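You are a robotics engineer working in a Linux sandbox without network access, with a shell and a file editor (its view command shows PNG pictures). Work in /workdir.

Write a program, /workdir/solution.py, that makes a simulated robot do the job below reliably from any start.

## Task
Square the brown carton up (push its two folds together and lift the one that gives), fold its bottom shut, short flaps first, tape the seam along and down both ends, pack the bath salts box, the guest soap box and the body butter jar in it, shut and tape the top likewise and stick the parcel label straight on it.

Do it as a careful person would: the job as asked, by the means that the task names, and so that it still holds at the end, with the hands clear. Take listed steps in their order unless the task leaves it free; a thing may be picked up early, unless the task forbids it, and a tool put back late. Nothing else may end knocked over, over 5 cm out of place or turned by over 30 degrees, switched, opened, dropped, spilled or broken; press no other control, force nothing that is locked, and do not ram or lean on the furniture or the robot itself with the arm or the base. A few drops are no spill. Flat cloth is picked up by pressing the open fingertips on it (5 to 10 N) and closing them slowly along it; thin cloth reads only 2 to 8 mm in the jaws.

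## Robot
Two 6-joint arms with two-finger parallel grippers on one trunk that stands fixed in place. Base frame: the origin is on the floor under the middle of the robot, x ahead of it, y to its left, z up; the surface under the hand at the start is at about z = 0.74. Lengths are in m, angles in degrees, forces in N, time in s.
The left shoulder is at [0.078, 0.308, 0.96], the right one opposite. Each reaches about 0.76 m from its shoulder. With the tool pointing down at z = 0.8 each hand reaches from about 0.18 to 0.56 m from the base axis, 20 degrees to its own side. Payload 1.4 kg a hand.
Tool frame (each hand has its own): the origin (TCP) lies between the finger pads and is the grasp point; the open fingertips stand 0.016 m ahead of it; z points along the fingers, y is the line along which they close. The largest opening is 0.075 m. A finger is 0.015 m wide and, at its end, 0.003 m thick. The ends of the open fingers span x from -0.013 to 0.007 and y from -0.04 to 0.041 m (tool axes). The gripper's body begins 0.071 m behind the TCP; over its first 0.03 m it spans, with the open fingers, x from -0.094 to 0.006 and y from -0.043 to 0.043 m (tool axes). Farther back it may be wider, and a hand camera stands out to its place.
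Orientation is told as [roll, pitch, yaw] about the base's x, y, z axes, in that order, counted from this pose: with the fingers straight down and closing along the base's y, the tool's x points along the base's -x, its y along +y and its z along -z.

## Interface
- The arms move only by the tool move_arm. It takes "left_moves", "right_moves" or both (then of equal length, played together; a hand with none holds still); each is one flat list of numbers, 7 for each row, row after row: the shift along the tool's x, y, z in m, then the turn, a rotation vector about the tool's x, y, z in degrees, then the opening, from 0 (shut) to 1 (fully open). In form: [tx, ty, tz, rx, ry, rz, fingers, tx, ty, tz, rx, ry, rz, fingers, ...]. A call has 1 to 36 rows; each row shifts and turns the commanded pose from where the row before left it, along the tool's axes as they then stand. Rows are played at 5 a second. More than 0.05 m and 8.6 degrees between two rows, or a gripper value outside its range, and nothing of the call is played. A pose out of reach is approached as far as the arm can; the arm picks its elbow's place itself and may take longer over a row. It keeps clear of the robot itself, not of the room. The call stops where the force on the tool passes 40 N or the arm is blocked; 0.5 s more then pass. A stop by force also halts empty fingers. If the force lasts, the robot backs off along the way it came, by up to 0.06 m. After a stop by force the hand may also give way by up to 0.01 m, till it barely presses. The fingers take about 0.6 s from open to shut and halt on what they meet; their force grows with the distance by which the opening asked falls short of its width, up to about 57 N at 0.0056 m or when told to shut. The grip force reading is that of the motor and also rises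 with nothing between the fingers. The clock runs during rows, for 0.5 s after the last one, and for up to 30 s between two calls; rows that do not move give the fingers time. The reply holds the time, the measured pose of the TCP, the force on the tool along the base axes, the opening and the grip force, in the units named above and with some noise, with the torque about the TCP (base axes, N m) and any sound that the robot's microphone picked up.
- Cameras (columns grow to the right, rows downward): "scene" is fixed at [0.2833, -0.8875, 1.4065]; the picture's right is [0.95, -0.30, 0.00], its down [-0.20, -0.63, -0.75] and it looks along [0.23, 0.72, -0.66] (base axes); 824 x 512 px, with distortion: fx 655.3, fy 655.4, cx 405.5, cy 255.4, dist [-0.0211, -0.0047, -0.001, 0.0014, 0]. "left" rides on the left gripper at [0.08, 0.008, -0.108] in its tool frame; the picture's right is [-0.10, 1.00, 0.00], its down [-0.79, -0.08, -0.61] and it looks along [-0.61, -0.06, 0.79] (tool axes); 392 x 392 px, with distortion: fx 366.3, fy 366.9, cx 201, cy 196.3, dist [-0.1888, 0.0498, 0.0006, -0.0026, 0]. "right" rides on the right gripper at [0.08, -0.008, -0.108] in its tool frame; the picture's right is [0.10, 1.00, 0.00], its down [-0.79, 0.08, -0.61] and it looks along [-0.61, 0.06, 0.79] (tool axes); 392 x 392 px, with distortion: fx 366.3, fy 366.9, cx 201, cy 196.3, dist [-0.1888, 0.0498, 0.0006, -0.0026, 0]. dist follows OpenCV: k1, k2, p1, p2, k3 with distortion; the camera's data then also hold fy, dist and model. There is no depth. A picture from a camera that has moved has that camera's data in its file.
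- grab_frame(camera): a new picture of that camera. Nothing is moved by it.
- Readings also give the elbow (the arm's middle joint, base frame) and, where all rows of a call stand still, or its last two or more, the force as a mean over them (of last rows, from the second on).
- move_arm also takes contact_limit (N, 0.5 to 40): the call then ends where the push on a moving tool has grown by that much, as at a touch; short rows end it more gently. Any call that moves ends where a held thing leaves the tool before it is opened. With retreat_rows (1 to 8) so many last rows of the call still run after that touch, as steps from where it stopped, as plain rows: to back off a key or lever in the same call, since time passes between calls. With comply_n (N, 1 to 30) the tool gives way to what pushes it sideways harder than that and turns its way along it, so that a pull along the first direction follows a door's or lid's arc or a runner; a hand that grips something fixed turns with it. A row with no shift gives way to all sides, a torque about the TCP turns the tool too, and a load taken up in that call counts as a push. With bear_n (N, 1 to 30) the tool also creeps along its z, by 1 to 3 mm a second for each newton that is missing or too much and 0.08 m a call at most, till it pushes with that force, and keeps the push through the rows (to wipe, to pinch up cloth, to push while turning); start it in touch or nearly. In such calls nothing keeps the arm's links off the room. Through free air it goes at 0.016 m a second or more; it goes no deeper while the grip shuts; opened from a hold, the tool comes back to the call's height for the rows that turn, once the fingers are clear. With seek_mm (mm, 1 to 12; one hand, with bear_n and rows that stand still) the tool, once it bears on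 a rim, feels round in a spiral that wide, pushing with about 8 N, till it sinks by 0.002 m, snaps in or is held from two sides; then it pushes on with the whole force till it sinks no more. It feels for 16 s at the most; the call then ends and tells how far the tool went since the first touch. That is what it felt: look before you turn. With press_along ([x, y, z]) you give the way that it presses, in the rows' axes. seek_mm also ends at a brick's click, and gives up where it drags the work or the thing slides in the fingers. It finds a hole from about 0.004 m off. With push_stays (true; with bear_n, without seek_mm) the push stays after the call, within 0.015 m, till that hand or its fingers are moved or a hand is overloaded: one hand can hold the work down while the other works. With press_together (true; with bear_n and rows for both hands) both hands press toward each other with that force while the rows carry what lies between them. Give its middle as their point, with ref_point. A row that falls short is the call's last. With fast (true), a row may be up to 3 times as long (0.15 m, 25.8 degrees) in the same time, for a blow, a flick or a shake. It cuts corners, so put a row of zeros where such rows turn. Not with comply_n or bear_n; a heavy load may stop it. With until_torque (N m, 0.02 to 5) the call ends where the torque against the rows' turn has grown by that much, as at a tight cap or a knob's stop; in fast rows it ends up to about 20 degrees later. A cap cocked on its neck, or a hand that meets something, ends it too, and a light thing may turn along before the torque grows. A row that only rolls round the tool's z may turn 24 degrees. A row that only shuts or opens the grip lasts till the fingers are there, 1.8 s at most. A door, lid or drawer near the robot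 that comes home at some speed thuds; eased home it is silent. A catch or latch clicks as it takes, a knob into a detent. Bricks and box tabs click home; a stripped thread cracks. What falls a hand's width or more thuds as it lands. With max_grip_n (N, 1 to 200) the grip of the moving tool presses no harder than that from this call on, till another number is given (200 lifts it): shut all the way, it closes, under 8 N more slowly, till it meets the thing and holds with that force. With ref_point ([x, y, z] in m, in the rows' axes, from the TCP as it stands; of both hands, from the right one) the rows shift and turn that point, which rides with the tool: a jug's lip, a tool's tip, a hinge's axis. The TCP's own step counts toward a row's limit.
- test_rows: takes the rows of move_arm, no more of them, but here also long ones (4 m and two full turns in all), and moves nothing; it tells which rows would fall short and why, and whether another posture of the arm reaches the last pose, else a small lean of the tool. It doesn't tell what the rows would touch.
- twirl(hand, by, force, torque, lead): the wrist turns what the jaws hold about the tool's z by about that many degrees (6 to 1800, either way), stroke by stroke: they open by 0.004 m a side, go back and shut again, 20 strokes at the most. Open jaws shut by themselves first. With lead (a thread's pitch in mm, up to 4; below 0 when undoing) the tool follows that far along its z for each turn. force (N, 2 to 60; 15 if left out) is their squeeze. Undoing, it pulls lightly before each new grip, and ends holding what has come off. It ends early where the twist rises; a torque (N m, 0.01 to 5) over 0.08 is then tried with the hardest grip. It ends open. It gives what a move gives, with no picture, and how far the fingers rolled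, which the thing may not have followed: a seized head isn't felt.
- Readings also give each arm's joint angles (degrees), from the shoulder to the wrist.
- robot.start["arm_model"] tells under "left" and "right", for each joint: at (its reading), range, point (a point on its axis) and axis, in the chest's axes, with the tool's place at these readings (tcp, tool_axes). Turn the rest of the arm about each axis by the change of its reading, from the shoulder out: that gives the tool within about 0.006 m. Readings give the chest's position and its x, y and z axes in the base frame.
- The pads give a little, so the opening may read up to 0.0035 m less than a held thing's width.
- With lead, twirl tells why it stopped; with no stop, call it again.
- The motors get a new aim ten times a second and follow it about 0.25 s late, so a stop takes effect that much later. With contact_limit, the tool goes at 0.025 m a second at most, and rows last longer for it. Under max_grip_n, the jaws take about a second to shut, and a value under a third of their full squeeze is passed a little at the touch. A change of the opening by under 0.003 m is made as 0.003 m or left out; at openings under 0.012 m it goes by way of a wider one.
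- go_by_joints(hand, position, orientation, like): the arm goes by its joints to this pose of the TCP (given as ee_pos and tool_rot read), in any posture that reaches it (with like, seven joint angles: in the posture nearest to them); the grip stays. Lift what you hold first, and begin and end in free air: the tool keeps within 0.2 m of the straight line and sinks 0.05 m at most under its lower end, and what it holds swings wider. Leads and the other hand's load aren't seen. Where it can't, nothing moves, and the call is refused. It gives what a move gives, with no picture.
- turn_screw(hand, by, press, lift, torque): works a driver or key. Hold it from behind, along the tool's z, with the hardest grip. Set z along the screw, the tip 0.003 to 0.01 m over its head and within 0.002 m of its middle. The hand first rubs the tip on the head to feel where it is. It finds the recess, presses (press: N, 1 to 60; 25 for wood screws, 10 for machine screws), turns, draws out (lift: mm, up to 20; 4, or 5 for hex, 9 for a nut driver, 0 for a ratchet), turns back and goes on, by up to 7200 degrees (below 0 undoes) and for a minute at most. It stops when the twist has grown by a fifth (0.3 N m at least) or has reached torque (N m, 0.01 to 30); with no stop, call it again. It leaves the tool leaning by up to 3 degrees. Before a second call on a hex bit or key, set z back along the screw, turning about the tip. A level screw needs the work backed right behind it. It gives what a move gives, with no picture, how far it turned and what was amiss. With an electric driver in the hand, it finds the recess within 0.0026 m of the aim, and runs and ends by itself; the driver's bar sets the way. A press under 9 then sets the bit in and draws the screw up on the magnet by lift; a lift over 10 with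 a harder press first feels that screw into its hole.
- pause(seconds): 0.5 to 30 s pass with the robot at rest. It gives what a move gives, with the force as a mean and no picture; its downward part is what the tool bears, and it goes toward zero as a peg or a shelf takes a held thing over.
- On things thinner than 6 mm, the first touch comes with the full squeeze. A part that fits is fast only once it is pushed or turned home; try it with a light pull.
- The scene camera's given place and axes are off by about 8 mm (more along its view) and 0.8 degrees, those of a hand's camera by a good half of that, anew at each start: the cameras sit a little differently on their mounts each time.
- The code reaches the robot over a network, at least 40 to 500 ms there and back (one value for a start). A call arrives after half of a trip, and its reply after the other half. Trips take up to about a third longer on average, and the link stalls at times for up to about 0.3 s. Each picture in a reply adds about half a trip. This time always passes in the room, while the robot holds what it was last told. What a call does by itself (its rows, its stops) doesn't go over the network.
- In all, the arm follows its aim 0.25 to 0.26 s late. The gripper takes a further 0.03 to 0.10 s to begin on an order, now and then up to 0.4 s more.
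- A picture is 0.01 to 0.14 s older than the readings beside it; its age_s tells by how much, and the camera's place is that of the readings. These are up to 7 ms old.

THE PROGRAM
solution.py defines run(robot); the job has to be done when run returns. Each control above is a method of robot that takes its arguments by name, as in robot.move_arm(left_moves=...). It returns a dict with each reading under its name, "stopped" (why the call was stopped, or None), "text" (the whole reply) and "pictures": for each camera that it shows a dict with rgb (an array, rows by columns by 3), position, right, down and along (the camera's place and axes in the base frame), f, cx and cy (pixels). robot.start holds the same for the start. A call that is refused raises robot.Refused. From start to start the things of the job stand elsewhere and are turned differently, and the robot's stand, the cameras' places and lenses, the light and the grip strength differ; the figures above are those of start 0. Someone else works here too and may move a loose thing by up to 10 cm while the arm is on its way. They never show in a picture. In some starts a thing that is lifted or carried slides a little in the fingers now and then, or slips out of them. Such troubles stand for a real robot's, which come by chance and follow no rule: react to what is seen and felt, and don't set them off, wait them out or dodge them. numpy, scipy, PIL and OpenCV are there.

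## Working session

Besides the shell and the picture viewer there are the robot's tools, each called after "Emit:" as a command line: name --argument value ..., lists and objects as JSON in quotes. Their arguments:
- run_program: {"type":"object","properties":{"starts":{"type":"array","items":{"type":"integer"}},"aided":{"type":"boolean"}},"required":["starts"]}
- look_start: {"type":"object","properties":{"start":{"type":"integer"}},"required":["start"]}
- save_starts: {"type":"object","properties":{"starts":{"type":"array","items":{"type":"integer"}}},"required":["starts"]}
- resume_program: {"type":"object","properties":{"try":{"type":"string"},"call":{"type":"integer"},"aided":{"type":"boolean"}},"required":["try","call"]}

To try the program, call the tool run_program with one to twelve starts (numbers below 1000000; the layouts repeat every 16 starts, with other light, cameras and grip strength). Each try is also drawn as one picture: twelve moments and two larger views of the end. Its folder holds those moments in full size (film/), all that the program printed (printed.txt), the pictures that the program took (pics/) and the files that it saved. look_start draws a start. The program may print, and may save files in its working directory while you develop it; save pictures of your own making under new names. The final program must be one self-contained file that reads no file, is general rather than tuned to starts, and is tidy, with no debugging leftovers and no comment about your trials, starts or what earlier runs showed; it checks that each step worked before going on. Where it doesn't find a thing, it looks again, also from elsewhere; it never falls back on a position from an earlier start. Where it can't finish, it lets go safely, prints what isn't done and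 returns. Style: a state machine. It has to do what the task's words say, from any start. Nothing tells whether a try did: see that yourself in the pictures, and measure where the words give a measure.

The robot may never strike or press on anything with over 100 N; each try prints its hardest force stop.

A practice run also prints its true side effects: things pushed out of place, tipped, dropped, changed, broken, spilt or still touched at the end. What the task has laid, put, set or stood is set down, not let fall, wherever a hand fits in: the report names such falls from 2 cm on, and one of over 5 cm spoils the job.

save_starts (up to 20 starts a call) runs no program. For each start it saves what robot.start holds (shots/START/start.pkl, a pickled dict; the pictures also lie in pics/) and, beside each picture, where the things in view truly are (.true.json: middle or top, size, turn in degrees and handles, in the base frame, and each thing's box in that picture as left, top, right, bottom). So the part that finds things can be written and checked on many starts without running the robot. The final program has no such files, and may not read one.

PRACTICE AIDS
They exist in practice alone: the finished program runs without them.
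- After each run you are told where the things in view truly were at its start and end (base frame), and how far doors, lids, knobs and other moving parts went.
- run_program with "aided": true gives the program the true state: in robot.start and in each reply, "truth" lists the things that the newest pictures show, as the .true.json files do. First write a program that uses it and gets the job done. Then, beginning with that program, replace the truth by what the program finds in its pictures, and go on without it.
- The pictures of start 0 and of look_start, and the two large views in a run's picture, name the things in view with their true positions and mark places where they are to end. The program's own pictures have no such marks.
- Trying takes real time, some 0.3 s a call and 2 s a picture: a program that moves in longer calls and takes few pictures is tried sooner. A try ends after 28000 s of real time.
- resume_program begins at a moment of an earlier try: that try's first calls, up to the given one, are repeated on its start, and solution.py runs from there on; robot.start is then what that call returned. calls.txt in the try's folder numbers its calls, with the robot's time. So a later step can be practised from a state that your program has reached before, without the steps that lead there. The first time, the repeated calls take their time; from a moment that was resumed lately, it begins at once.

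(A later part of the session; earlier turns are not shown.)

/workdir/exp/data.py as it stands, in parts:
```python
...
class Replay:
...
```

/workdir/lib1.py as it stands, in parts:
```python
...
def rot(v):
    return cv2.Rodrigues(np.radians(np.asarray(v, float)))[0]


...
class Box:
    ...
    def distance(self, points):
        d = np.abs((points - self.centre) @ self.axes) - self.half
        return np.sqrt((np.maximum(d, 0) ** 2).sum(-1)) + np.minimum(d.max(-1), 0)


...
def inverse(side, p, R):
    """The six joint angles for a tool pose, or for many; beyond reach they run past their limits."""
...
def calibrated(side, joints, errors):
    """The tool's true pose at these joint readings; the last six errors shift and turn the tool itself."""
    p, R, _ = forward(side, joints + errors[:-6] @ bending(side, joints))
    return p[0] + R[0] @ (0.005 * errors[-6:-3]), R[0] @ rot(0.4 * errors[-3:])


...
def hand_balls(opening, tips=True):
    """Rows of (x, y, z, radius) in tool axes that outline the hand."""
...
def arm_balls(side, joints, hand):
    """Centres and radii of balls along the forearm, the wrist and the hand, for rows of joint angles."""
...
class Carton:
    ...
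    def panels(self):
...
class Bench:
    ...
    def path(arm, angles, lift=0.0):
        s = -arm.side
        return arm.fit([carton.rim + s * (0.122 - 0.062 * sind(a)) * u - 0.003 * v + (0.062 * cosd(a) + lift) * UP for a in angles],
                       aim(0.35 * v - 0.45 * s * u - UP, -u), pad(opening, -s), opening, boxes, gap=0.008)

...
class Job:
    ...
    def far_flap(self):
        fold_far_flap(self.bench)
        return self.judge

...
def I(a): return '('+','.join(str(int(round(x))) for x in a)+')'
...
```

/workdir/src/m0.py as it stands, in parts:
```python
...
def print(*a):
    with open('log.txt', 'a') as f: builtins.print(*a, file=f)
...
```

View /workdir/v/a.png

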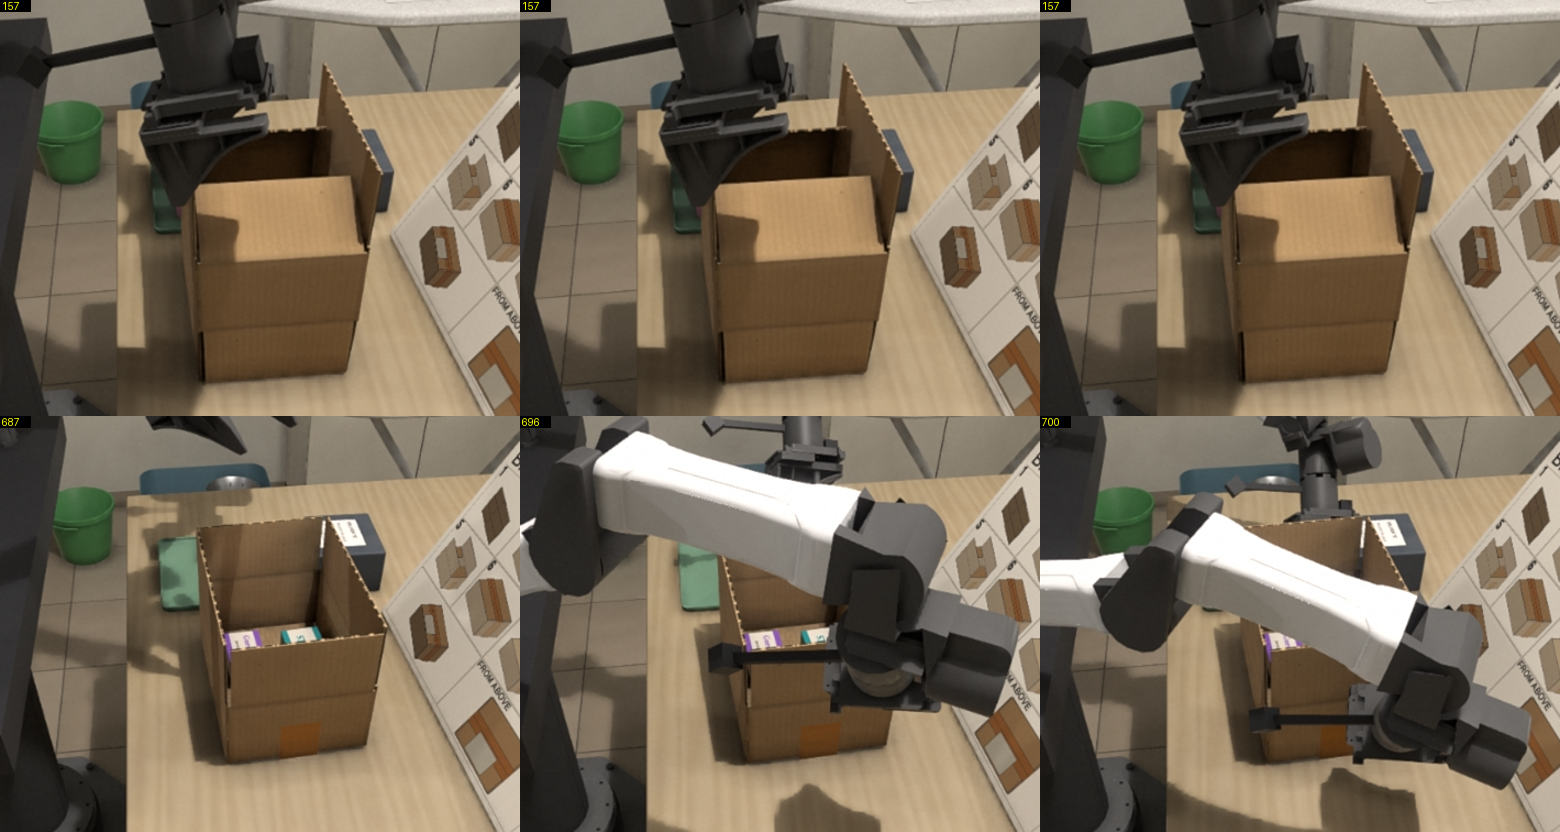

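```bash
cd /workdir; cat > /tmp/q.py <<'E'
import sys; sys.path.insert(0,'/workdir/exp')
from data import *
R=Replay('runs/124_start44')
for o in R.obs:
    if o['n'] in (699,):
        print(o['n'],o['call']); print(o['text'][:1500])
        for k,v in o['kw'].items(): print(k,np.round(np.reshape(v,(-1,7)),3))
o0=[o for o in R.obs if o['n']==694][0]
print(o0['text'][:1200])
o=[o for o in R.obs if o['n']==162][0]; o1=[o for o in R.obs if o['n']==161][0]
print(o['text'][-400:])
job=R.job('runs/124_start44/mark_0151-far_flap.pkl'); C=job.bench.carton; r=job.hands.right
p,Q=o1['cmd']['right'][0]
for row in np.reshape(o['kw']['right_moves'],(-1,7)):
    p,Q=p+Q@row[:3],Q@rot(row[3:6]); j=inverse(-1,p,Q); pp,QQ=calibrated(-1,j,r.errors); jj=inverse(-1,pp,QQ)
    c,rad=arm_balls(-1,jj,hand_balls(row[6])); d=np.min([b.distance(c) for b in C.panels()],0)-rad
    print(I(pp*1000),I(j),round(d.min()*1000),d.argmin())
E
python3 -W ignore /tmp/q.py
```

```text
699 move_arm
time: 1334.9
left_ee_pos: [0.4791, -0.1183, 0.8213]
left_tool_rot: [-42.5, 15.6, 12.7]
left_wrist_force: [-10.7, 5.5, 2.2]
left_torque: [0.05, -0.1, 0.07]
left_gripper_width: 0.0
left_grip_force: 38.1
left_joint angles: [32.0, 72.6, 0.0, 41.3, 40.9, 51.6, 59.6]
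left_elbow: [0.291, 0.1559, 1.0389]
right_ee_pos: [0.4952, -0.4365, 0.83]
right_tool_rot: [39.1, -2.5, -14.0]
right_wrist_force: [9.1, -5.1, -1.3]
right_torque: [-0.06, -0.08, 0.03]
right_gripper_width: 0.0
right_grip_force: 39.7
right_joint angles: [-29.0, 72.1, 0.0, 33.4, 84.1, 51.8, -19.1]
right_elbow: [0.2971, -0.4311, 1.0412]
left joints allow a turn about the tool's z of: [180.0, -50.0]
right joints allow a turn about the tool's z of: [140.0, -100.0]
chest position: [-0.0001, 0.0001, 0.9599]
chest axes: [[1.0, 0.0, 0.0], [0.0, 1.0, 0.0], [0.0, 0.0, 1.0]]
stops so far: 1, the hardest at 40 N
stopped in row 4 (left hand): the force on the tool passed its limit at 40 N (the readings are from after the stop); the commanded pose is now the measured one
left_moves [[-0.006  0.016  0.021 -0.49   0.4    0.07   0.   ]
 [-0.006  0.016  0.021 -0.481  0.393  0.08   0.   ]
 [-0.006  0.016  0.021 -0.47   0.386  0.091  0.   ]
 [-0.003  0.007  0.021  0.595 -3.537 -5.136  0.   ]]
right_moves [[ 0.005 -0.014  0.023 -0.302  2.524 -0.031  0.   ]
 [ 0.004 -0.014  0.023 -0.268  2.417 -0.124  0.   ]
 [ 0.005 -0.014  0.024 -0.27   2.423 -0.121  0.   ]
 [ 0.004 -0.005  0.022 -0.51   2.095  0.091  0.   ]]
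time: 1329.2
left_ee_pos: [0.4815, -0.1075, 0.9133]
left_tool_rot: [-45.1, 15.0, 10.4]
left_wrist_force: [10.5, -5.9, 0.4]
left_torque: [-0.04, 0.14, 0.04]
left_gripper_width: 0.0
left_grip_force: 37.6
left_joint angles: [30.6, 67.9, 0.0, 30.6, 55.8, 49.1, 56.9]
left_elbow: [0.2881, 0.1651, 1.059]
right_ee_pos: [0.4935, -0.4569, 0.9229]
right_tool_rot: [37.2, -9.3, -19.5]
right_wrist_force: [1.2, -1.6, 2.6]
right_torque: [-0.07, 0.04, -0.04]
right_gripper_width: 0.0
right_grip_force: 40.0
right_joint angles: [-31.6, 58.3, 0.0, 37.3, 84.5, 51.8, -15.3]
right_elbow: [0.2679, -0.4279, 1.0992]
left joints allow a turn about the tool's z of: [10.0, -60.0]
right joints allow a turn about the tool's z of: [140.0, -100.0]
chest position: [-0.0001, 0.0001, 0.9599]
chest axes: [[1.0, 0.0, 0.0], [0.0, 1.0, 0.0], [0.0, 0.0, 1.0]]
.1, -0.9, 89.0]
right_wrist_force: [-8.3, 0.3, -4.1]
right_torque: [-0.05, 0.08, -0.06]
right_gripper_width: 0.075
right_grip_force: 0.1
right_joint angles: [1.3, 29.3, 0.0, 55.6, 73.1, 90.0, -87.5]
right_elbow: [0.209, -0.2969, 1.19]
right joints allow a turn about the tool's z of: [50.0, -20.0]
chest position: [0.0, -0.0001, 0.9601]
chest axes: [[1.0, 0.0, 0.0], [0.0, 1.0, 0.0], [0.0, 0.0, 1.0]]
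(397,-391,1032) (-12,14,77,72,94,0) 36 11
(430,-397,1040) (-10,19,69,71,98,-4) 65 11
(433,-398,1044) (-10,19,67,72,97,-10) 64 15
(436,-398,1048) (-9,20,66,73,97,-17) 63 15
(440,-399,1052) (-8,21,64,74,96,-23) 63 15
(445,-399,1057) (-8,21,62,75,96,-30) 64 15
(450,-399,1061) (-7,22,60,76,95,-36) 66 15
(456,-398,1065) (-7,23,59,77,95,-43) 69 15
(465,-393,1062) (-6,24,58,76,94,-49) 71 10
(475,-388,1060) (-5,25,58,76,93,-55) 58 10
(485,-381,1057) (-4,26,57,75,93,-61) 47 10
(496,-374,1055) (-3,26,57,75,92,-67) 41 10
(506,-366,1052) (-2,27,56,74,91,-72) 37 9
(516,-358,1050) (-1,28,56,74,91,-78) 37 9
(526,-348,1047) (0,29,55,73,90,-84) 39 9
(534,-340,1045) (1,30,55,73,90,-89) 42 12
```

```bash
cd /workdir; grep -E "^(== tape|== return|move_gun|SEE gun|CONFIRM gun|gunwidth|INHAND|TAPED|PRINT)" runs/124_start44/log.txt | cut -c1-150
```

```text
PRINT far_flap: the long flap is not between the fingers
== tape 309 t=602
SEE gun 0 (-1,0,0) [0.98 1.  ] miss(2,-1,0) tilt0
move_gun 0 0 -20 (0,-22,0) (360,-744,18)
CONFIRM gun (-2,0,1) [0.89 1.  ] miss(0,-1,1) tilt0
gunwidth 0.0228
== tape 328 t=640
SEE gun 0 (0,-4,1) [0.97 1.  ] miss(3,-2,1) tilt0
move_gun 0 10 0 (0,-52,0) (360,-744,18)
CONFIRM gun (-1,1,-1) [0.94 1.  ] miss(2,0,0) tilt0
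gunwidth 0.0217
== tape 346 t=670
SEE gun 0 (-2,-8,1) [0.93 1.  ] miss(3,-2,1) tilt0
move_gun 0 10 0 (0,-52,0) (360,-744,18)
CONFIRM gun (0,1,0) [0.94 1.  ] miss(2,-1,0) tilt0
gunwidth 0.0217
== tape 364 t=701
SEE gun 0 (-2,-2,0) [0.99 1.  ] miss(3,-2,1) tilt0
CONFIRM gun (1,0,1) [0.83 0.89] miss(4,-1,1) tilt0
gunwidth 0.0217
INHAND -2.0 -7 [0.79 0.32]
TAPED 1.0 0.54 1.0
TAPED 0.54 1.0 0.0
== tape 478 t=920
SEE gun 0 (2,-3,3) [0.99 1.  ] miss(3,-1,0) tilt0
move_gun 0 10 0 (0,-52,0) (360,-744,18)
CONFIRM gun (2,-2,1) [0.91 0.97] miss(5,-3,1) tilt0
gunwidth 0.0219
== tape 497 t=958
SEE gun 0 (-2,-2,1) [0.98 1.  ] miss(2,-1,1) tilt0
CONFIRM gun (-1,3,-1) [0.87 0.89] miss(1,2,-1) tilt0
gunwidth 0.0217
INHAND -2.7 -11 [0.7  0.19]
TAPED 1.0 1.0 1.0
PRINT shift: stopped in row 4 (left hand): the force on the tool passed its limit at 40 N (the readings are from after the stop); the commanded pose i
== tape 833 t=1568
SEE gun 0 (1,-1,3) [0.9 1. ] miss(2,0,0) tilt0
move_gun 0 10 0 (0,-52,0) (360,-744,18)
CONFIRM gun (0,-1,0) [0.91 1.  ] miss(2,0,0) tilt0
gunwidth 0.0217
== tape 852 t=1608
SEE gun 0 (-3,-4,0) [0.83 1.  ] miss(3,0,0) tilt0
CONFIRM gun (-2,3,-1) [0.89 0.89] miss(1,3,-1) tilt0
gunwidth 0.0217
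INHAND -2.7 -8 [0.81 0.39]
TAPED 1.0 0.54 1.0
TAPED 0.54 1.0 0.0
== tape 968 t=1825
SEE gun 0 (0,-1,1) [0.99 1.  ] miss(3,-2,0) tilt0
CONFIRM gun (1,0,0) [0.77 0.89] miss(4,-2,1) tilt0
gunwidth 0.0217
INHAND -3.1 -10 [0.85 0.33]
TAPED 1.0 1.0 1.0
== return_gun 1037 t=1949
SEE gun 0 (2,-4,3) [0.95 1.  ] miss(2,0,0) tilt0
move_gun 0 0 -10 (0,-22,0) (394,-762,26)
CONFIRM gun (0,1,0) [0.87 1.  ] miss(2,1,0) tilt0
gunwidth 0.0222
== return_gun 1056 t=1991
SEE gun 0 (1,-3,-2) [0.89 1.  ] miss(4,-2,1) tilt0
TAPED 1.0 1.0 1.0
```

```bash
cd /workdir; cat p/d_vision.py p/e_things.py
```

```text
# ---------------------------------------------------------------- fitting shapes to pictures

COLOURS = {  # hue and its spread, range of saturation, range of value
    'white': (0, 180, 0, 0.17, 0.62, 1),
    'print': (0, 180, 0, 0.17, 0.3, 1),
    'paper': (0, 180, 0, 0.24, 0.45, 1),
    'dark': (0, 180, 0, 1, 0, 0.42),
    'teal': (180, 17, 0.28, 1, 0.2, 1),
    'purple': (274, 24, 0.2, 1, 0.2, 1),
    'pink': (340, 35, 0.14, 1, 0.12, 1),
    'green': (121, 41, 0.09, 0.45, 0.15, 0.85),
    'blue': (218, 20, 0.25, 1, 0.2, 1),
    'orange': (30, 12, 0.6, 1, 0.25, 1),
}


class Shape:
    """Edges (pairs of ends), boxes that hide what lies behind them, and (colour, points) where a colour is and is not."""

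    def __init__(self, edges=(), solids=(), spots=(), gaps=()):
        self.edges, self.solids, self.spots, self.gaps = np.reshape(edges, (-1, 2, 3)), list(solids), list(spots), list(gaps)

    def __add__(self, other):
        return Shape(np.concatenate([self.edges, other.edges]), self.solids + other.solids, self.spots + other.spots,
                     self.gaps + other.gaps)

    def moved(self, p, R):
        return Shape(self.edges @ R.T + p, [Box(p + R @ b.centre, R @ b.axes, b.half) for b in self.solids],
                     *([(colour, points @ R.T + p) for colour, points in marks] for marks in (self.spots, self.gaps)))

    def placed(self, x, y, yaw):
        return self.moved(np.array([x, y, 0]), rot(yaw * UP))

    def samples(self, spacing):
        """For points along the edges: which edge, and how far along it."""
        lengths = np.linalg.norm(self.edges[:, 1] - self.edges[:, 0], axis=1)
        counts = np.ceil(lengths / spacing).astype(int)
        which = np.repeat(np.arange(len(counts)), counts)
        return which, (np.arange(len(which)) - np.repeat(np.cumsum(counts) - counts, counts) + 0.5) / counts[which]

    def points(self, which, shares):
        return self.edges[which, 0] + shares[:, None] * (self.edges[which, 1] - self.edges[which, 0])

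    def hides(self, eye, points):
        hidden = np.zeros(len(points), bool)
        for box in self.solids:
            start, rays = (eye - box.centre) @ box.axes, (points - eye) @ box.axes + 1e-9
            crossings = (np.array([-1, 1])[:, None, None] * np.maximum(box.half - 0.0008, 2e-4) - start) / rays
            enters, leaves = crossings.min(0).max(1), crossings.max(0).min(1)
            hidden |= (enters < leaves) & (enters < 0.998) & (leaves > 0)
        return hidden


class View:
    def __init__(self, picture, eye, axes):
        self.picture, self.eye, self.axes, self.arm = picture, eye, axes, None
        self.rgb = cv2.GaussianBlur(np.asarray(picture['rgb'], np.float32), (0, 0), 0.7)
        self.tone = np.sqrt(self.rgb + 10)
        self.free = np.zeros(self.rgb.shape[:2], np.uint8)
        self.free[3:-3, 3:-3] = 1
        self.maps = {}

    def project(self, points, pose=None):
        eye, axes = pose or (self.eye, self.axes)
        local, lens = (points - eye) @ axes, self.picture
        x, y = (local[..., i] / np.maximum(local[..., 2], 1e-3) for i in (0, 1))
        k1, k2, p1, p2 = lens['dist'][:4]
        r2 = np.minimum(x * x + y * y, 1.2)
        k = 1 + k1 * r2 + k2 * r2 * r2
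        return np.stack([lens['cx'] + lens['f'] * (x * k + 2 * p1 * x * y + p2 * (r2 + 2 * x * x)),
                         lens['cy'] + lens['fy'] * (y * k + 2 * p2 * x * y + p1 * (r2 + 2 * y * y))], -1)

    def cover(self, points, radius):
        """Leave out the part of the picture that this convex piece of the robot takes up."""
        points = np.concatenate([points + share * (points[:, None] - points) for share in (0, 0.25, 0.5)]).reshape(-1, 3)
        local = (points - self.eye) @ self.axes
        ahead = (local[:, 2] > 0.025) & (np.abs(local[:, :2]).max(1) < 1.3 * local[:, 2])
        if ahead.any():
            ring = np.array([heading(a) for a in range(0, 360, 45)]) @ self.axes.T
            pixels = self.project((points[ahead, None] + radius * ring).reshape(-1, 3))
            cv2.fillConvexPoly(self.free, cv2.convexHull(pixels.astype(np.int32)), 0)

    def lookup(self, image, pixels):
        columns, rows = (np.clip(pixels[..., i] + 0.5, 0, image.shape[1 - i] - 1).astype(int) for i in (0, 1))
        return image[rows, columns]

    def evidence(self, kind, blur):
        """A colour's map, or for 'edge' one whose complex values hold twice the gradient's angle."""
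        if (kind, blur) not in self.maps:
            if kind == 'edge':
                gx, gy = (cv2.Sobel(self.tone, cv2.CV_32F, *order) / 8 for order in ((1, 0), (0, 1)))
                image = np.dstack([(gx * gx - gy * gy).sum(2), 2 * (gx * gy).sum(2)])
                image /= np.linalg.norm(image, axis=2, keepdims=True) + 0.1
                image *= self.free[..., None]
                image = cv2.GaussianBlur(image, (0, 0), blur) - cv2.GaussianBlur(image, (0, 0), 4 * blur)
                image = (image[..., 0] + 1j * image[..., 1]) * math.hypot(1, blur / 1.2)
            else:
                hue, spread, palest, fullest, darkest, lightest = COLOURS[kind]
                h, s, v = cv2.split(cv2.cvtColor(np.minimum(self.rgb / 255, 1), cv2.COLOR_RGB2HSV))
                image = (np.abs(wrap(h - hue)) <= spread) & (palest <= s) & (s <= fullest) & (darkest <= v) & (v <= lightest)
                image = cv2.GaussianBlur(image.astype(np.float32), (0, 0), blur) - 0.35
            self.maps[kind, blur] = image * self.free
        return self.maps[kind, blur]

    def redness(self, points, shape):
        """The log of red over blue at each point; not a number where it does not show."""
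        pixels = self.project(points)
        red, _, blue = self.lookup(cv2.GaussianBlur(self.rgb, (0, 0), 1), pixels).T + 4
        return np.where((self.lookup(self.free, pixels) > 0) & ~shape.hides(self.eye, points), np.log(red / blue), np.nan)

    def seen_edges(self, shape, spacing):
        which, shares = shape.samples(spacing)
        keep = ~shape.hides(self.eye, shape.points(which, shares))
        which, shares = which[keep], shares[keep]
        points = shape.points(which, shares)
        along = self.project(shape.points(which, shares + 0.01)) - self.project(points)
        return which, shares, points, along / (np.linalg.norm(along, axis=1, keepdims=True) + 1e-9)

    def score(self, shape, shifts, step):
        """How well the shape fits the picture when moved by each of the shifts."""
        _, _, points, along = self.seen_edges(shape, max(2 * step, 0.008))
        blur = max(1, round(0.5 * step * self.picture['f'] / norm(shape.edges.mean((0, 1)) - self.eye)))
        found = self.lookup(self.evidence('edge', blur), self.project(points + shifts[:, None]))
        total = -(found @ (along[:, 0] - 1j * along[:, 1]) ** 2).real * max(2 * step, 0.008) / 0.01
        for colour, spots in shape.spots:
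            spots = spots[~shape.hides(self.eye, spots)]
            found = self.lookup(self.evidence(colour, blur), self.project(spots + shifts[:, None]))
            total += found.sum(1) * (0.6 if colour in ('white', 'print', 'dark') else 2)
        for colour, spots in shape.gaps:
            spots = spots[~shape.hides(self.eye, spots + 0.3 * (spots - self.eye))]
            total -= 4 * self.lookup(self.evidence(colour, blur), self.project(spots + shifts[:, None])).clip(min=0).sum(1)
        return total

    def colours(self, shape):
        """For each of the shape's spots that shows: whether it has its colour."""
        found = [self.lookup(self.evidence(colour, 1), self.project(spots[~shape.hides(self.eye, spots)]))
                 for colour, spots in shape.spots]
        return [value > 0 for values in found for value in values if value]

    def profiles(self, pixels, along, offsets):
        """The tone across an edge at each of its pixels, as a mean over a short stretch of it."""
        lines = pixels[:, None] + offsets[:, None] * (along[:, ::-1] * [1, -1])[:, None]
        return np.mean([cv2.remap(self.tone, (lines + k * along[:, None]).astype(np.float32), None, cv2.INTER_LINEAR)
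                        for k in (-4, -2, 0, 2, 4)], 0)

    def support(self, shape):
        """What speaks for the shape's edges, less what speaks against them."""
        _, _, pixels, along = self.free_edges(shape, 0.008)
        if not len(pixels):
            return 0.0
        profile = self.profiles(pixels, along, np.arange(-2, 3.0))
        return (np.minimum(np.linalg.norm(profile[:, 2:] - profile[:, :-2], axis=-1).max(1), 2) / 2 - 0.4).sum()

    def free_edges(self, shape, spacing):
        which, shares, points, along = self.seen_edges(shape, spacing)
        pixels = self.project(points)
        keep = self.lookup(self.free, pixels) > 0
        return which[keep], shares[keep], pixels[keep], along[keep]

    def match(self, shape, reach):
        """The picture's edge next to each visible point of the shape's edges, sought `reach` pixels across it, or more when near."""
        which, shares, pixels, along = self.free_edges(shape, 0.005)
        zoom = np.clip(0.33 / norm(shape.edges.mean((0, 1)) - self.eye), 1, 2.5)
        reach = round(4 * zoom * reach) / 4
        across, offsets = along[:, ::-1] * [1, -1], np.arange(-reach - 1.25, reach + 1.3, 0.25)
        if not len(pixels):
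            return which, shares, pixels, across, np.zeros(0, bool)
        profile = self.profiles(pixels, along, offsets)
        slope, offsets = np.linalg.norm(profile[:, 8:] - profile[:, :-8], axis=-1), offsets[5:-5]
        peaks = slope[:, 1:-1] * (slope[:, 1:-1] >= np.maximum(slope[:, 2:], slope[:, :-2]))
        best = (np.sqrt(peaks) * np.exp(-0.5 * (offsets / reach) ** 2)).argmax(1)
        return which, shares, pixels + offsets[best, None] * across, across / zoom, peaks[np.arange(len(best)), best] > 0.45


def grid(reach, step, depth=0):
    steps = np.arange(-round(reach / step), round(reach / step) + 1) * step
    return np.array([(x, y, z) for x in steps for y in steps for z in (steps if depth else [0])])


def near(likely, errors):
    return lambda x: (x - likely) / errors


def adjust(model, x, prior, matches, tolerances):
    """Change x so that the edges of model(x) = (shape, views' poses) fall on their matches and prior(x) stays small."""
    def misses(x):
        shape, poses = model(x)
        return np.concatenate([((view.project(shape.points(which, shares), pose) - pixels) * across)[strong].sum(1)
                               for (view, (which, shares, pixels, across, strong)), pose in zip(matches, poses)]
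                              + [prior(x)])

    trust = np.concatenate([np.full(m[4].sum(), 30 / max(m[4].sum(), 60)) for _, m in matches])
    miss, change = misses(x), np.zeros(len(x))
    slopes = np.column_stack([(misses(x + step) - miss) / 1e-5 for step in 1e-5 * np.eye(len(x))])
    for tolerance in tolerances:
        weights = np.ones(len(miss))
        weights[:len(trust)] = trust / (1 + ((miss + slopes @ change)[:len(trust)] / tolerance) ** 2)
        change = -np.linalg.solve(slopes.T * weights @ slopes, slopes.T * weights @ miss)
    return x + change


def refine(model, x, prior, views, reaches=(5, 3, 2, 2)):
    """Match and adjust in turn. Gives x and the share of the edges that fit."""
    for reach in (*reaches, 0):
        shape, poses = model(x)
        for view, pose in zip(views, poses):
            view.eye, view.axes = pose
        matches = [(view, view.match(shape, reach or 1.5)) for view in views]
        if reach:
            x = adjust(model, x, prior, matches, [reach, reach / 2, reach / 3, reach / 3])
    strong = np.concatenate([match[4] for _, match in matches])
    return x, strong.sum() / max(len(strong), 0.3 * len(shape.samples(0.005)[0]))


def refine_place(make, x, errors, views):
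    """Refine the place of the shape make(x), with each camera a little free. Also gives the views as they then stand."""
    def model(z):
        return make(z[:len(x)]), [(view.eye + shift, view.axes) for view, shift in zip(views, z[len(x):].reshape(-1, 3))]

    z, aligned = np.concatenate([x, np.zeros(3 * len(views))]), [copy.copy(view) for view in views]
    errors = np.concatenate([errors, np.repeat([0.004 if view.arm else 0.002 for view in views], 3)])
    z, share = refine(model, z, near(z, errors), aligned)
    return z[:len(x)], share, aligned


def search(make, views, centre, reach, others, step):
    """Places (x, y and one of `others`) of the shape make(place) round the centre, with their scores, best first."""
    shifts, found = grid(reach, step), []
    for other in others:
        shape = make(np.array([*centre[:2], *other], float))
        scores = sum(view.score(shape, shifts, step) for view in views)
        for _ in range(3):
            best = scores.argmax()
            found.append((scores[best], np.array([*(centre[:2] + shifts[best, :2]), *other], float)))
            scores[np.linalg.norm(shifts - shifts[best], axis=1) < 3.5 * step] = -np.inf
    return sorted(found, key=lambda pair: -pair[0])


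def locate(make, views, centre, reach, others, errors, step=0.008, screens=(), count=4):
    """The best place of a shape, and the share of its edges and of its colours that the pictures show there."""
    def shape(x):
        return make(x) + Shape(solids=screens)

    fits = [refine_place(shape, x, errors, views) for _, x in search(shape, views, centre, reach, others, step)[:count]]
    place, share, views = max(fits, key=lambda fit: sum(view.score(shape(fit[0]), np.zeros((1, 3)), 0.003)[0] for view in fit[2]))
    colours = [right for view in views for right in view.colours(shape(place))]
    return place, share, np.mean(colours) if colours else float(not make(place).spots)


# ---------------------------------------------------------------- what the things look like

TRAY_FLOOR, LABEL_HEIGHT = TABLE + 0.004, TABLE + 0.075
ITEMS, ITEM_COLOURS = ('salts', 'soap', 'jar'), {'salts': 'teal', 'soap': 'purple', 'jar': 'pink'}
SIZES = {'salts': (0.12, 0.052, 0.038), 'soap': (0.078, 0.05, 0.03), 'jar': (0.05, 0.05, 0.04)}
LABEL = (0.114, 0.076)
LONG, SHORT, DEEP, FLAP, CARD = 0.24, 0.17, 0.101, 0.086, 0.004
FLAT_SKEW, TAPE = 2.2, 0.048
SEAM = np.array([(-0.125, 0, -0.035), (-0.125, 0, 0.003), (0.125, 0, 0.003), (0.125, 0, -0.035)])
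END_TAPE = np.array([(0.125, 0, -depth) for depth in np.linspace(0.01, 0.035, 6)])
HUB, ROLLER, ROLLER_RADIUS = np.array([0.1244, 0.027, 0]), np.array([0.2303, -0.034, 0]), 0.0125


def chain(points):
    return list(zip(points, points[1:]))


def outline(length, width, z):
    return chain([(length * i / 2, width * j / 2, z) for i, j in ((1, 1), (-1, 1), (-1, -1), (1, -1), (1, 1))])


def circle(radius, z, count=16):
    return np.array([radius * heading(360 * i / count) + z * UP for i in range(count + 1)])


def dots(xs, ys, z):
    return np.array([(x, y, z) for x in xs for y in ys])


def printed_box(name):
    size, colour = SIZES[name], ITEM_COLOURS[name]
    length, width, height = size
    top, xs, stripes = TRAY_FLOOR + height, length * np.linspace(-0.42, 0.42, 7), width * np.array([-0.43, 0.43])
    posts = [(a, (*a[:2], TRAY_FLOOR)) for a, _ in outline(length, width, top)]
    return Shape(outline(length, 0.7 * width, top) + posts, [Box([0, 0, top - height / 2], 0, np.divide(size, 2))],
                 [('print', dots(xs, width * np.array([-0.27, 0.27]), top)), (colour, dots(xs, stripes, top))],
                 [(colour, dots(np.outer((-1, 1), length / 2 + np.array([0.008, 0.016, 0.024])).ravel(), stripes, top))])


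def jar_shape():
    radius, top = SIZES['jar'][0] / 2, TRAY_FLOOR + SIZES['jar'][2]
    return Shape(chain(circle(radius, top)), [Box([0, 0, top - 0.02], yaw, [0.018, 0.018, 0.02]) for yaw in (0, 45)],
                 [('white', circle(0.02, top, 10)), ('pink', circle(radius, top - 0.024, 10))])


def label_shape():
    """The label on its feeder; it overhangs toward -x."""
    return Shape(outline(*LABEL, LABEL_HEIGHT), [Box([0.026, 0, TABLE + 0.036], 0, [0.059, 0.06, 0.036])],
                 [('white', dots(np.linspace(-0.05, 0.05, 6), (-0.033, 0, 0.033), LABEL_HEIGHT)),
                  ('dark', dots(np.linspace(-0.02, 0.07, 5), (-0.048, 0.048), LABEL_HEIGHT))])


def tray_shape():
    places = np.linspace(-0.09, 0.09, 7)
    return Shape(outline(0.2, 0.21, TABLE + 0.011), [Box([0, 0, TABLE], 0, [0.1, 0.105, 0.004])],
                 [('green', dots(places, places, TRAY_FLOOR))])


def fingers_shape():
    """The open fingers' outline as the hand's camera sees it, in tool axes."""
    line = FINGER + [0, 0.0375, 0]
    return Shape(chain(line) + chain(line * [1, -1, 1]))


def gun_shape(whole):
    """The tape gun from the middle of its handle: its open side, or the whole with the steel plate on the other."""
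    along, top = np.linspace(-0.055, 0.055, 20), 0.0267

    def side(z):
        return Shape(chain(HUB + circle(0.0378, z, 24)) + chain(HUB + circle(0.0542, z, 24)) + chain(ROLLER + circle(ROLLER_RADIUS, z, 12)),
                     spots=[('blue', HUB + circle(0.028, z, 10))])

    shape = side(top) + Shape(outline(0.129, 0.017, 0.018) + outline(0.129, 0.017, -0.018),
                              [Box([0, 0, 0], 0, [0.0645, 0.0085, 0.018]), Box(ROLLER, 0, [0.012, 0.012, top]),
                               *(Box(HUB, yaw, [0.05, 0.021, top]) for yaw in (0, 45, 90, 135))],
                              [('blue', dots(along, [0], 0.018)), ('dark', ROLLER + circle(0.005, top, 4))])
    if not whole:
        return shape
    plate = np.array([(45, -13), (45, 41), (151, 41), (231, -26), (226, -38), (160, -26), (45, -13)]) / 1000
    return shape + side(-top) + Shape(
        chain(np.insert(plate, 2, -0.029, 1)),
        [Box([0.098, 0.009, -0.028], 0, [0.053, 0.032, 0.001]), Box([0.178, -0.007, -0.028], -32, [0.055, 0.015, 0.001])],
        [('blue', dots(along, [0], -0.018)), ('blue', dots(along[::2], (-0.0085, 0.0085), 0)), ('orange', HUB + circle(0.0542, 0)),
         ('orange', HUB + circle(0.046, -top)), ('print', dots(np.linspace(0.06, 0.16, 6), (-0.005, 0.02), -0.029))])


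def gun_hub(place):
    """Where the roll's middle is when the gun lies at this place."""
    return place[:2] + (rot(place[2] * UP) @ HUB)[:2]


def gun_place(x, y, yaw):
    """The place of the gun that has its roll here."""
    return np.array([x, y, yaw]) - rot(yaw * UP) @ HUB


def item_body(name):
    """An item from its middle and from all sides."""
    colour, half = ITEM_COLOURS[name], np.divide(SIZES[name], 2)
    if name == 'jar':
        shell = np.concatenate([circle(0.025, z, 12) for z in (-0.014, -0.004)] + [circle(radius, -0.02, 6) for radius in (0.008, 0.018)])
        return Shape(chain(circle(0.025, 0.02)) + chain(circle(0.025, -0.02)), [Box([0, 0, 0], yaw, [0.018, 0.018, 0.02]) for yaw in (0, 45)],
                     [(colour, shell), ('white', circle(0.02, 0.02, 10))], [(colour, np.concatenate([circle(0.032, z, 8) for z in (-0.026, 0.012)]))])
    lattice = np.array(list(itertools.product((-1, -0.6, 0, 0.6, 1), repeat=3)))
    rim = (np.abs(lattice) == 1).sum(1)
    faces, lid = lattice[rim == 1], lattice[rim == 1, 2] == 1
    upper, lower = (outline(*2 * half[:2], z) for z in (half[2], -half[2]))
    return Shape(upper + lower + [(a[0], b[0]) for a, b in zip(upper, lower)], [Box([0, 0, 0], 0, half)],
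                 [(colour, faces[~lid] * half), ('print', faces[lid] * half * [1, 0.9, 1])], [(colour, lattice[rim > 1] * (half + 0.006))])


def resting_height(name, axes):
    """How far above its support a thing's own origin is when it is turned like this."""
    return -(BODIES[name].edges @ axes[2]).min()


def resting(name, stance):
    axes = STANCES[name][stance]
    return BODIES[name].moved((TABLE + resting_height(name, axes)) * UP, axes)


def leaflet_shape(lean=27):
    """The leaflet's board, from the middle of its foot; it leans toward +x."""
    board = Shape(outline(0.297, 0.42, 0), [Box([0, 0, -0.06], 0, [0.148, 0.21, 0.06])],
                  [('paper', dots((-0.14, 0.14), np.linspace(-0.2, 0.2, 11), 0)),
                   ('paper', dots(np.linspace(-0.1, 0.1, 5), (-0.203, 0.203), 0))])
    R = rot([0, lean - 90, 0])
    return board.moved(TABLE * UP + 0.1485 * R[:, 0], R)


class Carton:
    """The carton's pose and folds. Its own axes: u along the long walls, v across them, w through the tube.

    Walls and their upper flaps are numbered 0 (at -v), 1 (at +u), 2 (at +v) and 3 (at -u); `lower` is the angle of the
    other four flaps. A lying carton rests on wall 0 and is placed by that wall's middle.
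    """

    def __init__(self, x, y, yaw, skew=90.0, flaps=(0, 0, 0, 0), lower=0, lying=False):
        self.yaw, self.skew, self.flaps, self.lower, self.lying = yaw, skew, np.array(flaps, float), lower, lying
        self.shut = min(flaps) > 89
        self.u, self.v = heading(yaw), UP if lying else heading(yaw + 90)
        self.axes = np.column_stack([self.u, self.v, cross(self.u, self.v)])
        self.place = np.array([x, y, TABLE])
        self.slant = cosd(skew) * self.u + sind(skew) * self.v
        self.middle = self.place + (CARD * UP + SHORT / 2 * self.slant if lying
                                    else (DEEP / 2 + (CARD / 2 if lower else FLAP)) * UP)
        self.rim = self.middle + DEEP / 2 * self.axes[:, 2]

    def ways(self):
        """The angles of upper and lower flaps that it may have, whichever end is up."""
        return {(tuple(self.flaps), self.lower), ((self.lower,) * 4, 90 * self.shut)} if self.shut != bool(self.lower) \
            else [(self.flaps, self.lower)]

    def surrounds(self, place):
        return Box(self.place, self.yaw, [LONG / 2, SHORT / 2, 1]).distance(np.array([*place[:2], TABLE])) < 0

    def wall(self, i):
        """A wall's middle, its axes (along, outward, through the tube), its length and its depth."""
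        along, side = (self.u, self.slant, -self.u, -self.slant)[i], (-self.slant, self.u, self.slant, -self.u)[i]
        out = cross(along, self.axes[:, 2])
        return (self.middle + side * (SHORT, LONG)[i % 2] / 2 + out * CARD / 2, np.column_stack([along, out, self.axes[:, 2]]),
                (LONG, SHORT)[i % 2], DEEP - 2 * CARD * (i % 2))

    def on_flap(self, i, angle, radius, along=0.0):
        """A point on the outer face of upper flap i, were it folded by this angle."""
        middle, axes, _, depth = self.wall(i)
        return middle + axes @ ([along, 0, depth / 2] + rot([angle, 0, 0]) @ [0, CARD / 2, radius])

    def panels(self):
        boxes = []
        for i in range(4):
            middle, axes, length, depth = self.wall(i)
            boxes.append(Box(middle, axes, [length / 2, CARD / 2, depth / 2]))
            for end, angle in ((1, self.flaps[i]), (-1, self.lower)):
                bent = axes * [1, 1, end] @ rot([angle, 0, 0])
                boxes.append(Box(middle + end * depth / 2 * axes[:, 2] + FLAP / 2 * bent[:, 2], bent,
                                 [length / 2 - 0.003, CARD / 2, FLAP / 2]))
        return boxes

    def bulk(self):
        """One box round it all."""
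        corners = (self.shape().edges.reshape(-1, 3) - self.middle) @ self.axes
        low, high = corners.min(0), corners.max(0)
        return Box(self.middle + self.axes @ (low + high) / 2, self.axes, (high - low) / 2)

    def shape(self, flap=None):
        """The whole carton, or only the free edge of one upper flap. Only tape keeps the flaps shut, so then that shows."""
        boxes = self.panels()
        edges = [box.centre + (PANEL_EDGES[:6 if i % 3 else 8] * box.half) @ box.axes.T for i, box in enumerate(boxes)]
        if flap is not None:
            return Shape(edges[3 * flap + 1][2:4], boxes)
        if self.shut:
            edges[1::3] = [chain(self.rim + (SEAM + [0, side, 0]) @ self.axes.T) for side in (-TAPE / 2, TAPE / 2)] * 2
        return Shape(np.concatenate(edges), boxes)


PANEL_EDGES = np.array([[(a[0], face, a[1]), (b[0], face, b[1])] for a, b in chain([(1, -1), (1, 1), (-1, 1), (-1, -1), (1, -1)])
                        for face in (-1, 1)])
SHAPES = {'salts': printed_box('salts'), 'soap': printed_box('soap'), 'jar': jar_shape(), 'label': label_shape(), 'tray': tray_shape(),
          'gun': gun_shape(False).moved((TABLE + 0.029) * UP, np.eye(3)), 'leaflet': leaflet_shape(),
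          'flat': Carton(0, 0, 0, skew=FLAT_SKEW, lying=True).shape()}
BODIES = {'gun': gun_shape(True), **{name: item_body(name) for name in ITEMS}}
STANCES = {  # how a thing can lie: as it should, upside down, or on an edge
    'gun': [rot([0, -pitch, 0]) @ rot([roll, 0, 0]) for roll, pitch in ((0, 0), (180, 4), (-90, 21.4), (90, 6.9))],
    **dict.fromkeys(ITEMS, [np.eye(3), rot([180, 0, 0]), rot([90, 0, 0])])}
```

```bash
cd /workdir; cat p/f_eyes.py; cat ed.py sm.sh
```

```text
# ---------------------------------------------------------------- looking

USUAL_POSTURES = np.array([(20.0, 20, 85, 70, 90, 0), (45.0, 45, 70, 45, 90, 0), (-10.0, 30, 90, 55, 90, 0)])


def picture_pose(picture):
    left, _, right = np.linalg.svd(np.column_stack([picture[key] for key in ('right', 'down', 'along')]))
    return np.array(picture['position'], float), left @ right


class Eyes:
    def __init__(self, hands):
        self.hands, self.random = hands, np.random.default_rng(0)
        self.scene = self.given = picture_pose(hands.robot.start['pictures']['scene'])
        self.mounts, self.errors = {}, np.zeros(2 * ARM_ERRORS + 6)
        for arm in (hands.left, hands.right):
            (eye, axes), (p, R) = picture_pose(hands.robot.start['pictures'][arm.name]), arm.reading
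            self.mounts[arm] = (R.T @ (eye - p), R.T @ axes)

    def camera(self, arm, p, R):
        return p + R @ self.mounts[arm][0], R @ self.mounts[arm][1]

    def view(self, arm=None):
        """A new picture from this arm's camera, or from the scene camera."""
        name = arm.name if arm else 'scene'
        picture = self.hands.robot.grab_frame(camera=name)['pictures'][name]
        view = View(picture, *(self.camera(arm, arm.p, arm.R) if arm else self.scene))
        view.arm, view.joints = arm, arm and arm.joints
        for each in (self.hands.left, self.hands.right):
            parts = arm_parts(each.side, each.p, each.R, each.width / 0.075)
            for points, radius in parts[:3] if each is arm else parts:
                view.cover(points, radius + (0 if each is arm else 0.008))
        return view

    def viewpoints(self, arm, target, boxes, distances=(0.33, 0.5), lowest=45, facing=UP):
        """Rows of joint angles at which the arm is clear and its camera has the target, which faces it, above the fingertips."""
        count = 6000
        turns = self.random.uniform((0, 0, 0), (360, 90 - lowest, 360), (count, 3))
        axes = Rotation.from_euler('ZYZ', turns, degrees=True).as_matrix() @ DOWN
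        axes = axes[axes[:, :, 2] @ facing < -0.5]
        eyes = target - axes @ unit([0, -0.1, 1]) * self.random.uniform(*distances, (len(axes), 1))
        R = axes @ self.mounts[arm][1].T
        joints = inverse(arm.side, eyes - R @ self.mounts[arm][0], R)
        joints = joints[slack(joints).min(1) > 9][:400]
        return joints[clearance(arm.side, joints, arm.shape(1.0), boxes, self.hands.other(arm).balls()).min(1) > 0.035]

    def go_to(self, arm, joints, boxes):
        places, axes, _ = forward(arm.side, joints)
        arm.trim = np.zeros(6)
        self.hands.go(arm, self.hands.route(arm, (places[0], axes[0], 1.0), boxes))
        arm.idle = True

    def look(self, target, boxes, arms, spread=(0.1, 0.12, 0.05), **options):
        """Pictures from the scene camera and from these hands, which go where they hide little of the target."""
        points, eyes = target + grid(1, 1, depth=True) * spread, [self.scene[0]]
        for arm in arms:
            rows = self.viewpoints(arm, target, boxes, **options)
            if not len(rows):
                continue
            cost = np.linalg.norm((rows - arm.joints) * JOINT_WEIGHTS, axis=1) + 4 * np.maximum(rows[:, 0] - 25, 0)
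            cost += 400 * sum(shadow(arm.side, rows, eye, points) for eye in eyes)
            other = self.hands.other(arm)
            if len(eyes) > 1 or len(arms) == 1:
                cost += [400 * shadow(other.side, other.joints, self.camera(arm, p, R)[0], points)[0]
                         for p, R in zip(*forward(arm.side, rows)[:2])]
            for row in rows[cost.argsort()[:4]]:
                with contextlib.suppress(NoWay):
                    self.go_to(arm, row, boxes)
                    break
            eyes.append(self.camera(arm, arm.p, arm.R)[0])
        return self.glance(*arms)

    def glance(self, *arms):
        self.hands.wait(0.5)
        return [self.view(arm) for arm in (None, *arms)]

    def views_round(self, arm, targets, boxes, **options):
        """One picture of each target, from postures that differ as much as they can."""
        chosen, views = [], []
        for target in targets:
            rows = self.viewpoints(arm, target, boxes, **options)
            if len(rows):
                gaps = [np.linalg.norm((rows - other) * JOINT_WEIGHTS, axis=1) for other in chosen or [arm.joints]]
                chosen.append(rows[np.min(gaps, 0).argmax() if chosen else gaps[0].argmin()])
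        while chosen:
            joints = chosen.pop(np.linalg.norm((chosen - arm.joints) * JOINT_WEIGHTS, axis=1).argmin())
            with contextlib.suppress(NoWay):
                self.go_to(arm, joints, boxes)
                self.hands.wait(0.5)
                views.append(self.view(arm))
        return views

    def fit_mount(self, arm, views):
        """Place the camera on its hand by the fingers, which alone stay sharp in the mean of its pictures."""
        mean = View(dict(views[0].picture, rgb=np.mean([view.picture['rgb'] for view in views], 0)), *self.mounts[arm])
        shifts = grid(0.016, 0.002, depth=True)
        eye = mean.eye - shifts[mean.score(fingers_shape(), shifts, 0.002).argmax()]
        eye, share = refine(lambda x: (fingers_shape(), [(x, mean.axes)]), eye, near(eye, 0.005), [mean], (2, 1.2, 0.8, 0.8))
        if share > 0.7:
            self.mounts[arm] = (eye, mean.axes)

    def calibrate(self, views, places, rough=False):
        """Fit the arms' errors, the scene camera and the things' places together, so that all pictures agree."""
        arms, names, given = (self.hands.left, self.hands.right), list(places), self.given

        def split(x):
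            errors, scene, things = np.split(x, [2 * ARM_ERRORS, 2 * ARM_ERRORS + 6])
            return (dict(zip(arms, errors.reshape(2, -1))), (given[0] + 0.008 * scene[:3], given[1] @ rot(0.7 * scene[3:])),
                    dict(zip(names, things.reshape(-1, 3))))

        def model(x):
            errors, scene, things = split(x)
            return together(things), [self.camera(view.arm, *calibrated(view.arm.side, view.joints, errors[view.arm]))
                                      if view.arm else scene for view in views]

        def prior(x):
            """All errors are small, and those at the fingertips are some millimetres."""
            tips = [calibrated(arm.side, joints, errors)[0] - forward(arm.side, joints)[0][0]
                    for arm, errors in split(x)[0].items() for joints in USUAL_POSTURES]
            return np.concatenate([x[:len(self.errors)], np.ravel(tips) / 0.008, stay(x[len(self.errors):])])

        x = np.concatenate([self.errors, *places.values()])
        stay = near(x[len(self.errors):], np.tile([0.03, 0.03, 8], len(names)))
        for view, pose in zip(views, model(x)[1]):
            view.eye, view.axes = pose
        if rough:
            matches = [(view, view.match(together({name: line_up(name, places[name], view) for name in names}), 6))
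                       for view in views]
            for _ in range(2):
                x = adjust(model, x, prior, matches, [30, 15, 8, 4, 3, 3])
        x, share = refine(model, x, prior, views, (6, 4, 3) if rough else (5, 3, 2, 2))
        errors, self.scene, things = split(x)
        self.errors = x[:len(self.errors)]
        for arm in arms:
            arm.correct(errors[arm])
        places.update(things)
        return share


def together(places):
    return sum((SHAPES[name].placed(*place) for name, place in places.items()), Shape())


def line_up(name, place, view):
    """Where a thing shows in a picture whose camera is not calibrated yet; out of the way if it hardly shows."""
    shape = SHAPES[name].placed(*place)
    if view.lookup(view.free, view.project(shape.edges[:, 0])).mean() < 0.3:
        return place + [0, 5, 0]
    return search(lambda x: SHAPES[name].placed(*x), [view], place, 0.066, place[2] + np.arange(-9, 10, 3)[:, None], 0.006)[0][1]


def showing(views, place, least=0.5):
    """The views that show the table round this place, the clearest first."""
    points = np.array([*place[:2], TABLE + 0.02]) + grid(0.1, 0.05)
    shares = {view: view.lookup(view.free, view.project(points)).mean() for view in views}
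    return sorted((view for view in views if shares[view] > least), key=lambda view: -shares[view])


def find(name, views, centre, reach, step=0.006, screens=()):
    yaws = {'jar': [0], 'label': range(-50, 51, 10), 'leaflet': range(-30, 31, 5), 'gun': range(-180, 180, 8),
            'flat': range(-135, -44, 3)}.get(name, range(0, 180, 5))
    place, *quality = locate(lambda x: SHAPES[name].placed(*x), views, centre, reach, [[yaw] for yaw in yaws], (0.02, 0.02, 10), step, screens)
    if name == 'gun':  # its roll outweighs its handle, so try all ways round the roll
        hub, *quality = locate(lambda x: SHAPES[name].placed(*gun_place(*x)), views, gun_hub(place), 0.004,
                               [[yaw] for yaw in range(-180, 180, 3)], (0.02, 0.02, 10), 0.004, screens)
        place = gun_place(*hub)
    return place, *quality


def find_fallen(name, views, centre, reach, screens=()):
    """The place and the stance of a thing that may lie in any way; an item may also be tilted on the tray's rim."""
    middle, free = (HUB, 0.01) if name == 'gun' else (np.zeros(3), 1)
    middles = [axes @ middle * [1, 1, 0] for axes in STANCES[name]]
    shapes = [resting(name, stance).moved(-middle, np.eye(3)) for stance, middle in enumerate(middles)]

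    def make(x):
        tilt = rot([*x[4:6], 0])
        return shapes[round(x[3])].moved((TABLE + x[6]) * UP - TABLE * tilt[:, 2], tilt).placed(*x[:3])

    others = [(yaw, stance, 0, 0, 0) for stance in range(len(shapes)) for yaw in range(-180, 180, 6 if name == 'gun' else 10)]
    x, *quality = locate(make, views, centre, reach, others, (0.02, 0.02, 10, 1, 8 * free, 8 * free, 0.005 * free), 0.008, screens, 10)
    return x[:3] - rot(x[2] * UP) @ middles[round(x[3])], round(x[3]), *quality


def find_carton(views, likely, reach, turns, skews=None):
    """The carton that fits the pictures best among those that stand or lie like the likely one, and how well it does."""
    def carton(x):
        return Carton(*x[:4], x[4:], likely.lower, likely.lying)

    def support(x, seen, flap=None):
        shape = carton(x).shape(flap)
        return sum(view.support(shape) for view in seen)

    def best_of(tries):
        fits = [refine_place(lambda x: carton(x).shape(), x, [0.02, 0.02, 5, 5, 5, 5, 5, 5], views) for x in tries]
        return max(fits, key=lambda fit: support(fit[0], fit[2]))

    others = [(likely.yaw + turn, skew, *likely.flaps) for turn in turns for skew in skews or [likely.skew]]
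    first, _, aligned = best_of(x for _, x in search(lambda x: carton(x).shape(), views, likely.place, reach, others, 0.008)[:5])
    x = first
    for flap in () if likely.lying else (0, 2, 1, 3):
        tries = [np.where(np.arange(8) == 4 + flap, angle, x) for angle in range(-12, 93, 4)]
        x = max(tries, key=lambda x: support(x, aligned, flap) - 0.2 * abs(x[4 + flap] - likely.flaps[flap]))
    x, share, aligned = best_of([x for x in (x, first) if min(x[[4, 6]]) < 62] + [np.array([*first[:3], 90, 90, 90, 90, 90])])
    return carton(x), support(x, aligned), share


def tape_share(views, carton, points):
    """The share of these points of the seam (in the carton's axes) that are more orange than the card beside them."""
    shape, on_end, taped = carton.shape(), points[0, 2] < 0, np.zeros(len(points), bool)
    for view, side in itertools.product(refine_place(lambda x: shape, [], [], views)[2], (-1, 1)):
        tape, card = (view.redness(carton.rim + (points + [0, side * aside, 0]) @ carton.axes.T, shape) for aside in (0.012, 0.038))
        facing = unit(view.eye - carton.rim - carton.axes @ points[0]) @ (carton.u if on_end else UP)
        if facing > 0.25 and not np.isnan(card).all():
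            taped |= (tape - card > (0.13 if on_end else 0.25)) & (card > np.nanmax(card) - 0.25)
    return taped.mean()


def sub(f,*pairs):
    s=open('/workdir/'+f).read()
    for a,b in zip(pairs[::2],pairs[1::2]):
        assert s.count(a)==1,(f,a,s.count(a)); s=s.replace(a,b)
    open('/workdir/'+f,'w').write(s)
def cut(f,a,b,new):
    """replace from a up to (not including) b; b=None: to the end"""
    s=open('/workdir/'+f).read(); assert s.count(a)==1,(f,a,s.count(a)); i=s.index(a); j=len(s) if b is None else s.index(b,i+1)
    open('/workdir/'+f,'w').write(s[:i]+new+s[j:])
#!/bin/bash
# sm.sh RUNGLOB: states (abbreviated), prints, tape shares
for d in runs/$1; do echo "--- $d"; awk '/^==/{ if($2!="judge") printf "%s%s ", $2, ($2=="recover"||$2=="give_up"?"@"$3:"")} /^PRINT|^CRASH/{printf "[%s] ", substr($0,7,70)} /^TAPED/{ if(!(($2=="1.0"&&$4=="1.0")||($3=="1.0"&&$4=="0.0"))) printf "{%s %s %s} ", $2,$3,$4} /^DOUBT/{printf "? "} /^END/{printf "%s", $0} END{print ""}' $d/log.txt | sed 's/short_flaps far_flap near_flap/FLAPS/g; s/tape spin spin tape/TAPE/g; s/pack pack pack pack pack pack/PACK6/; s/return_gun return_gun label press_label finish/FIN/'; done
```

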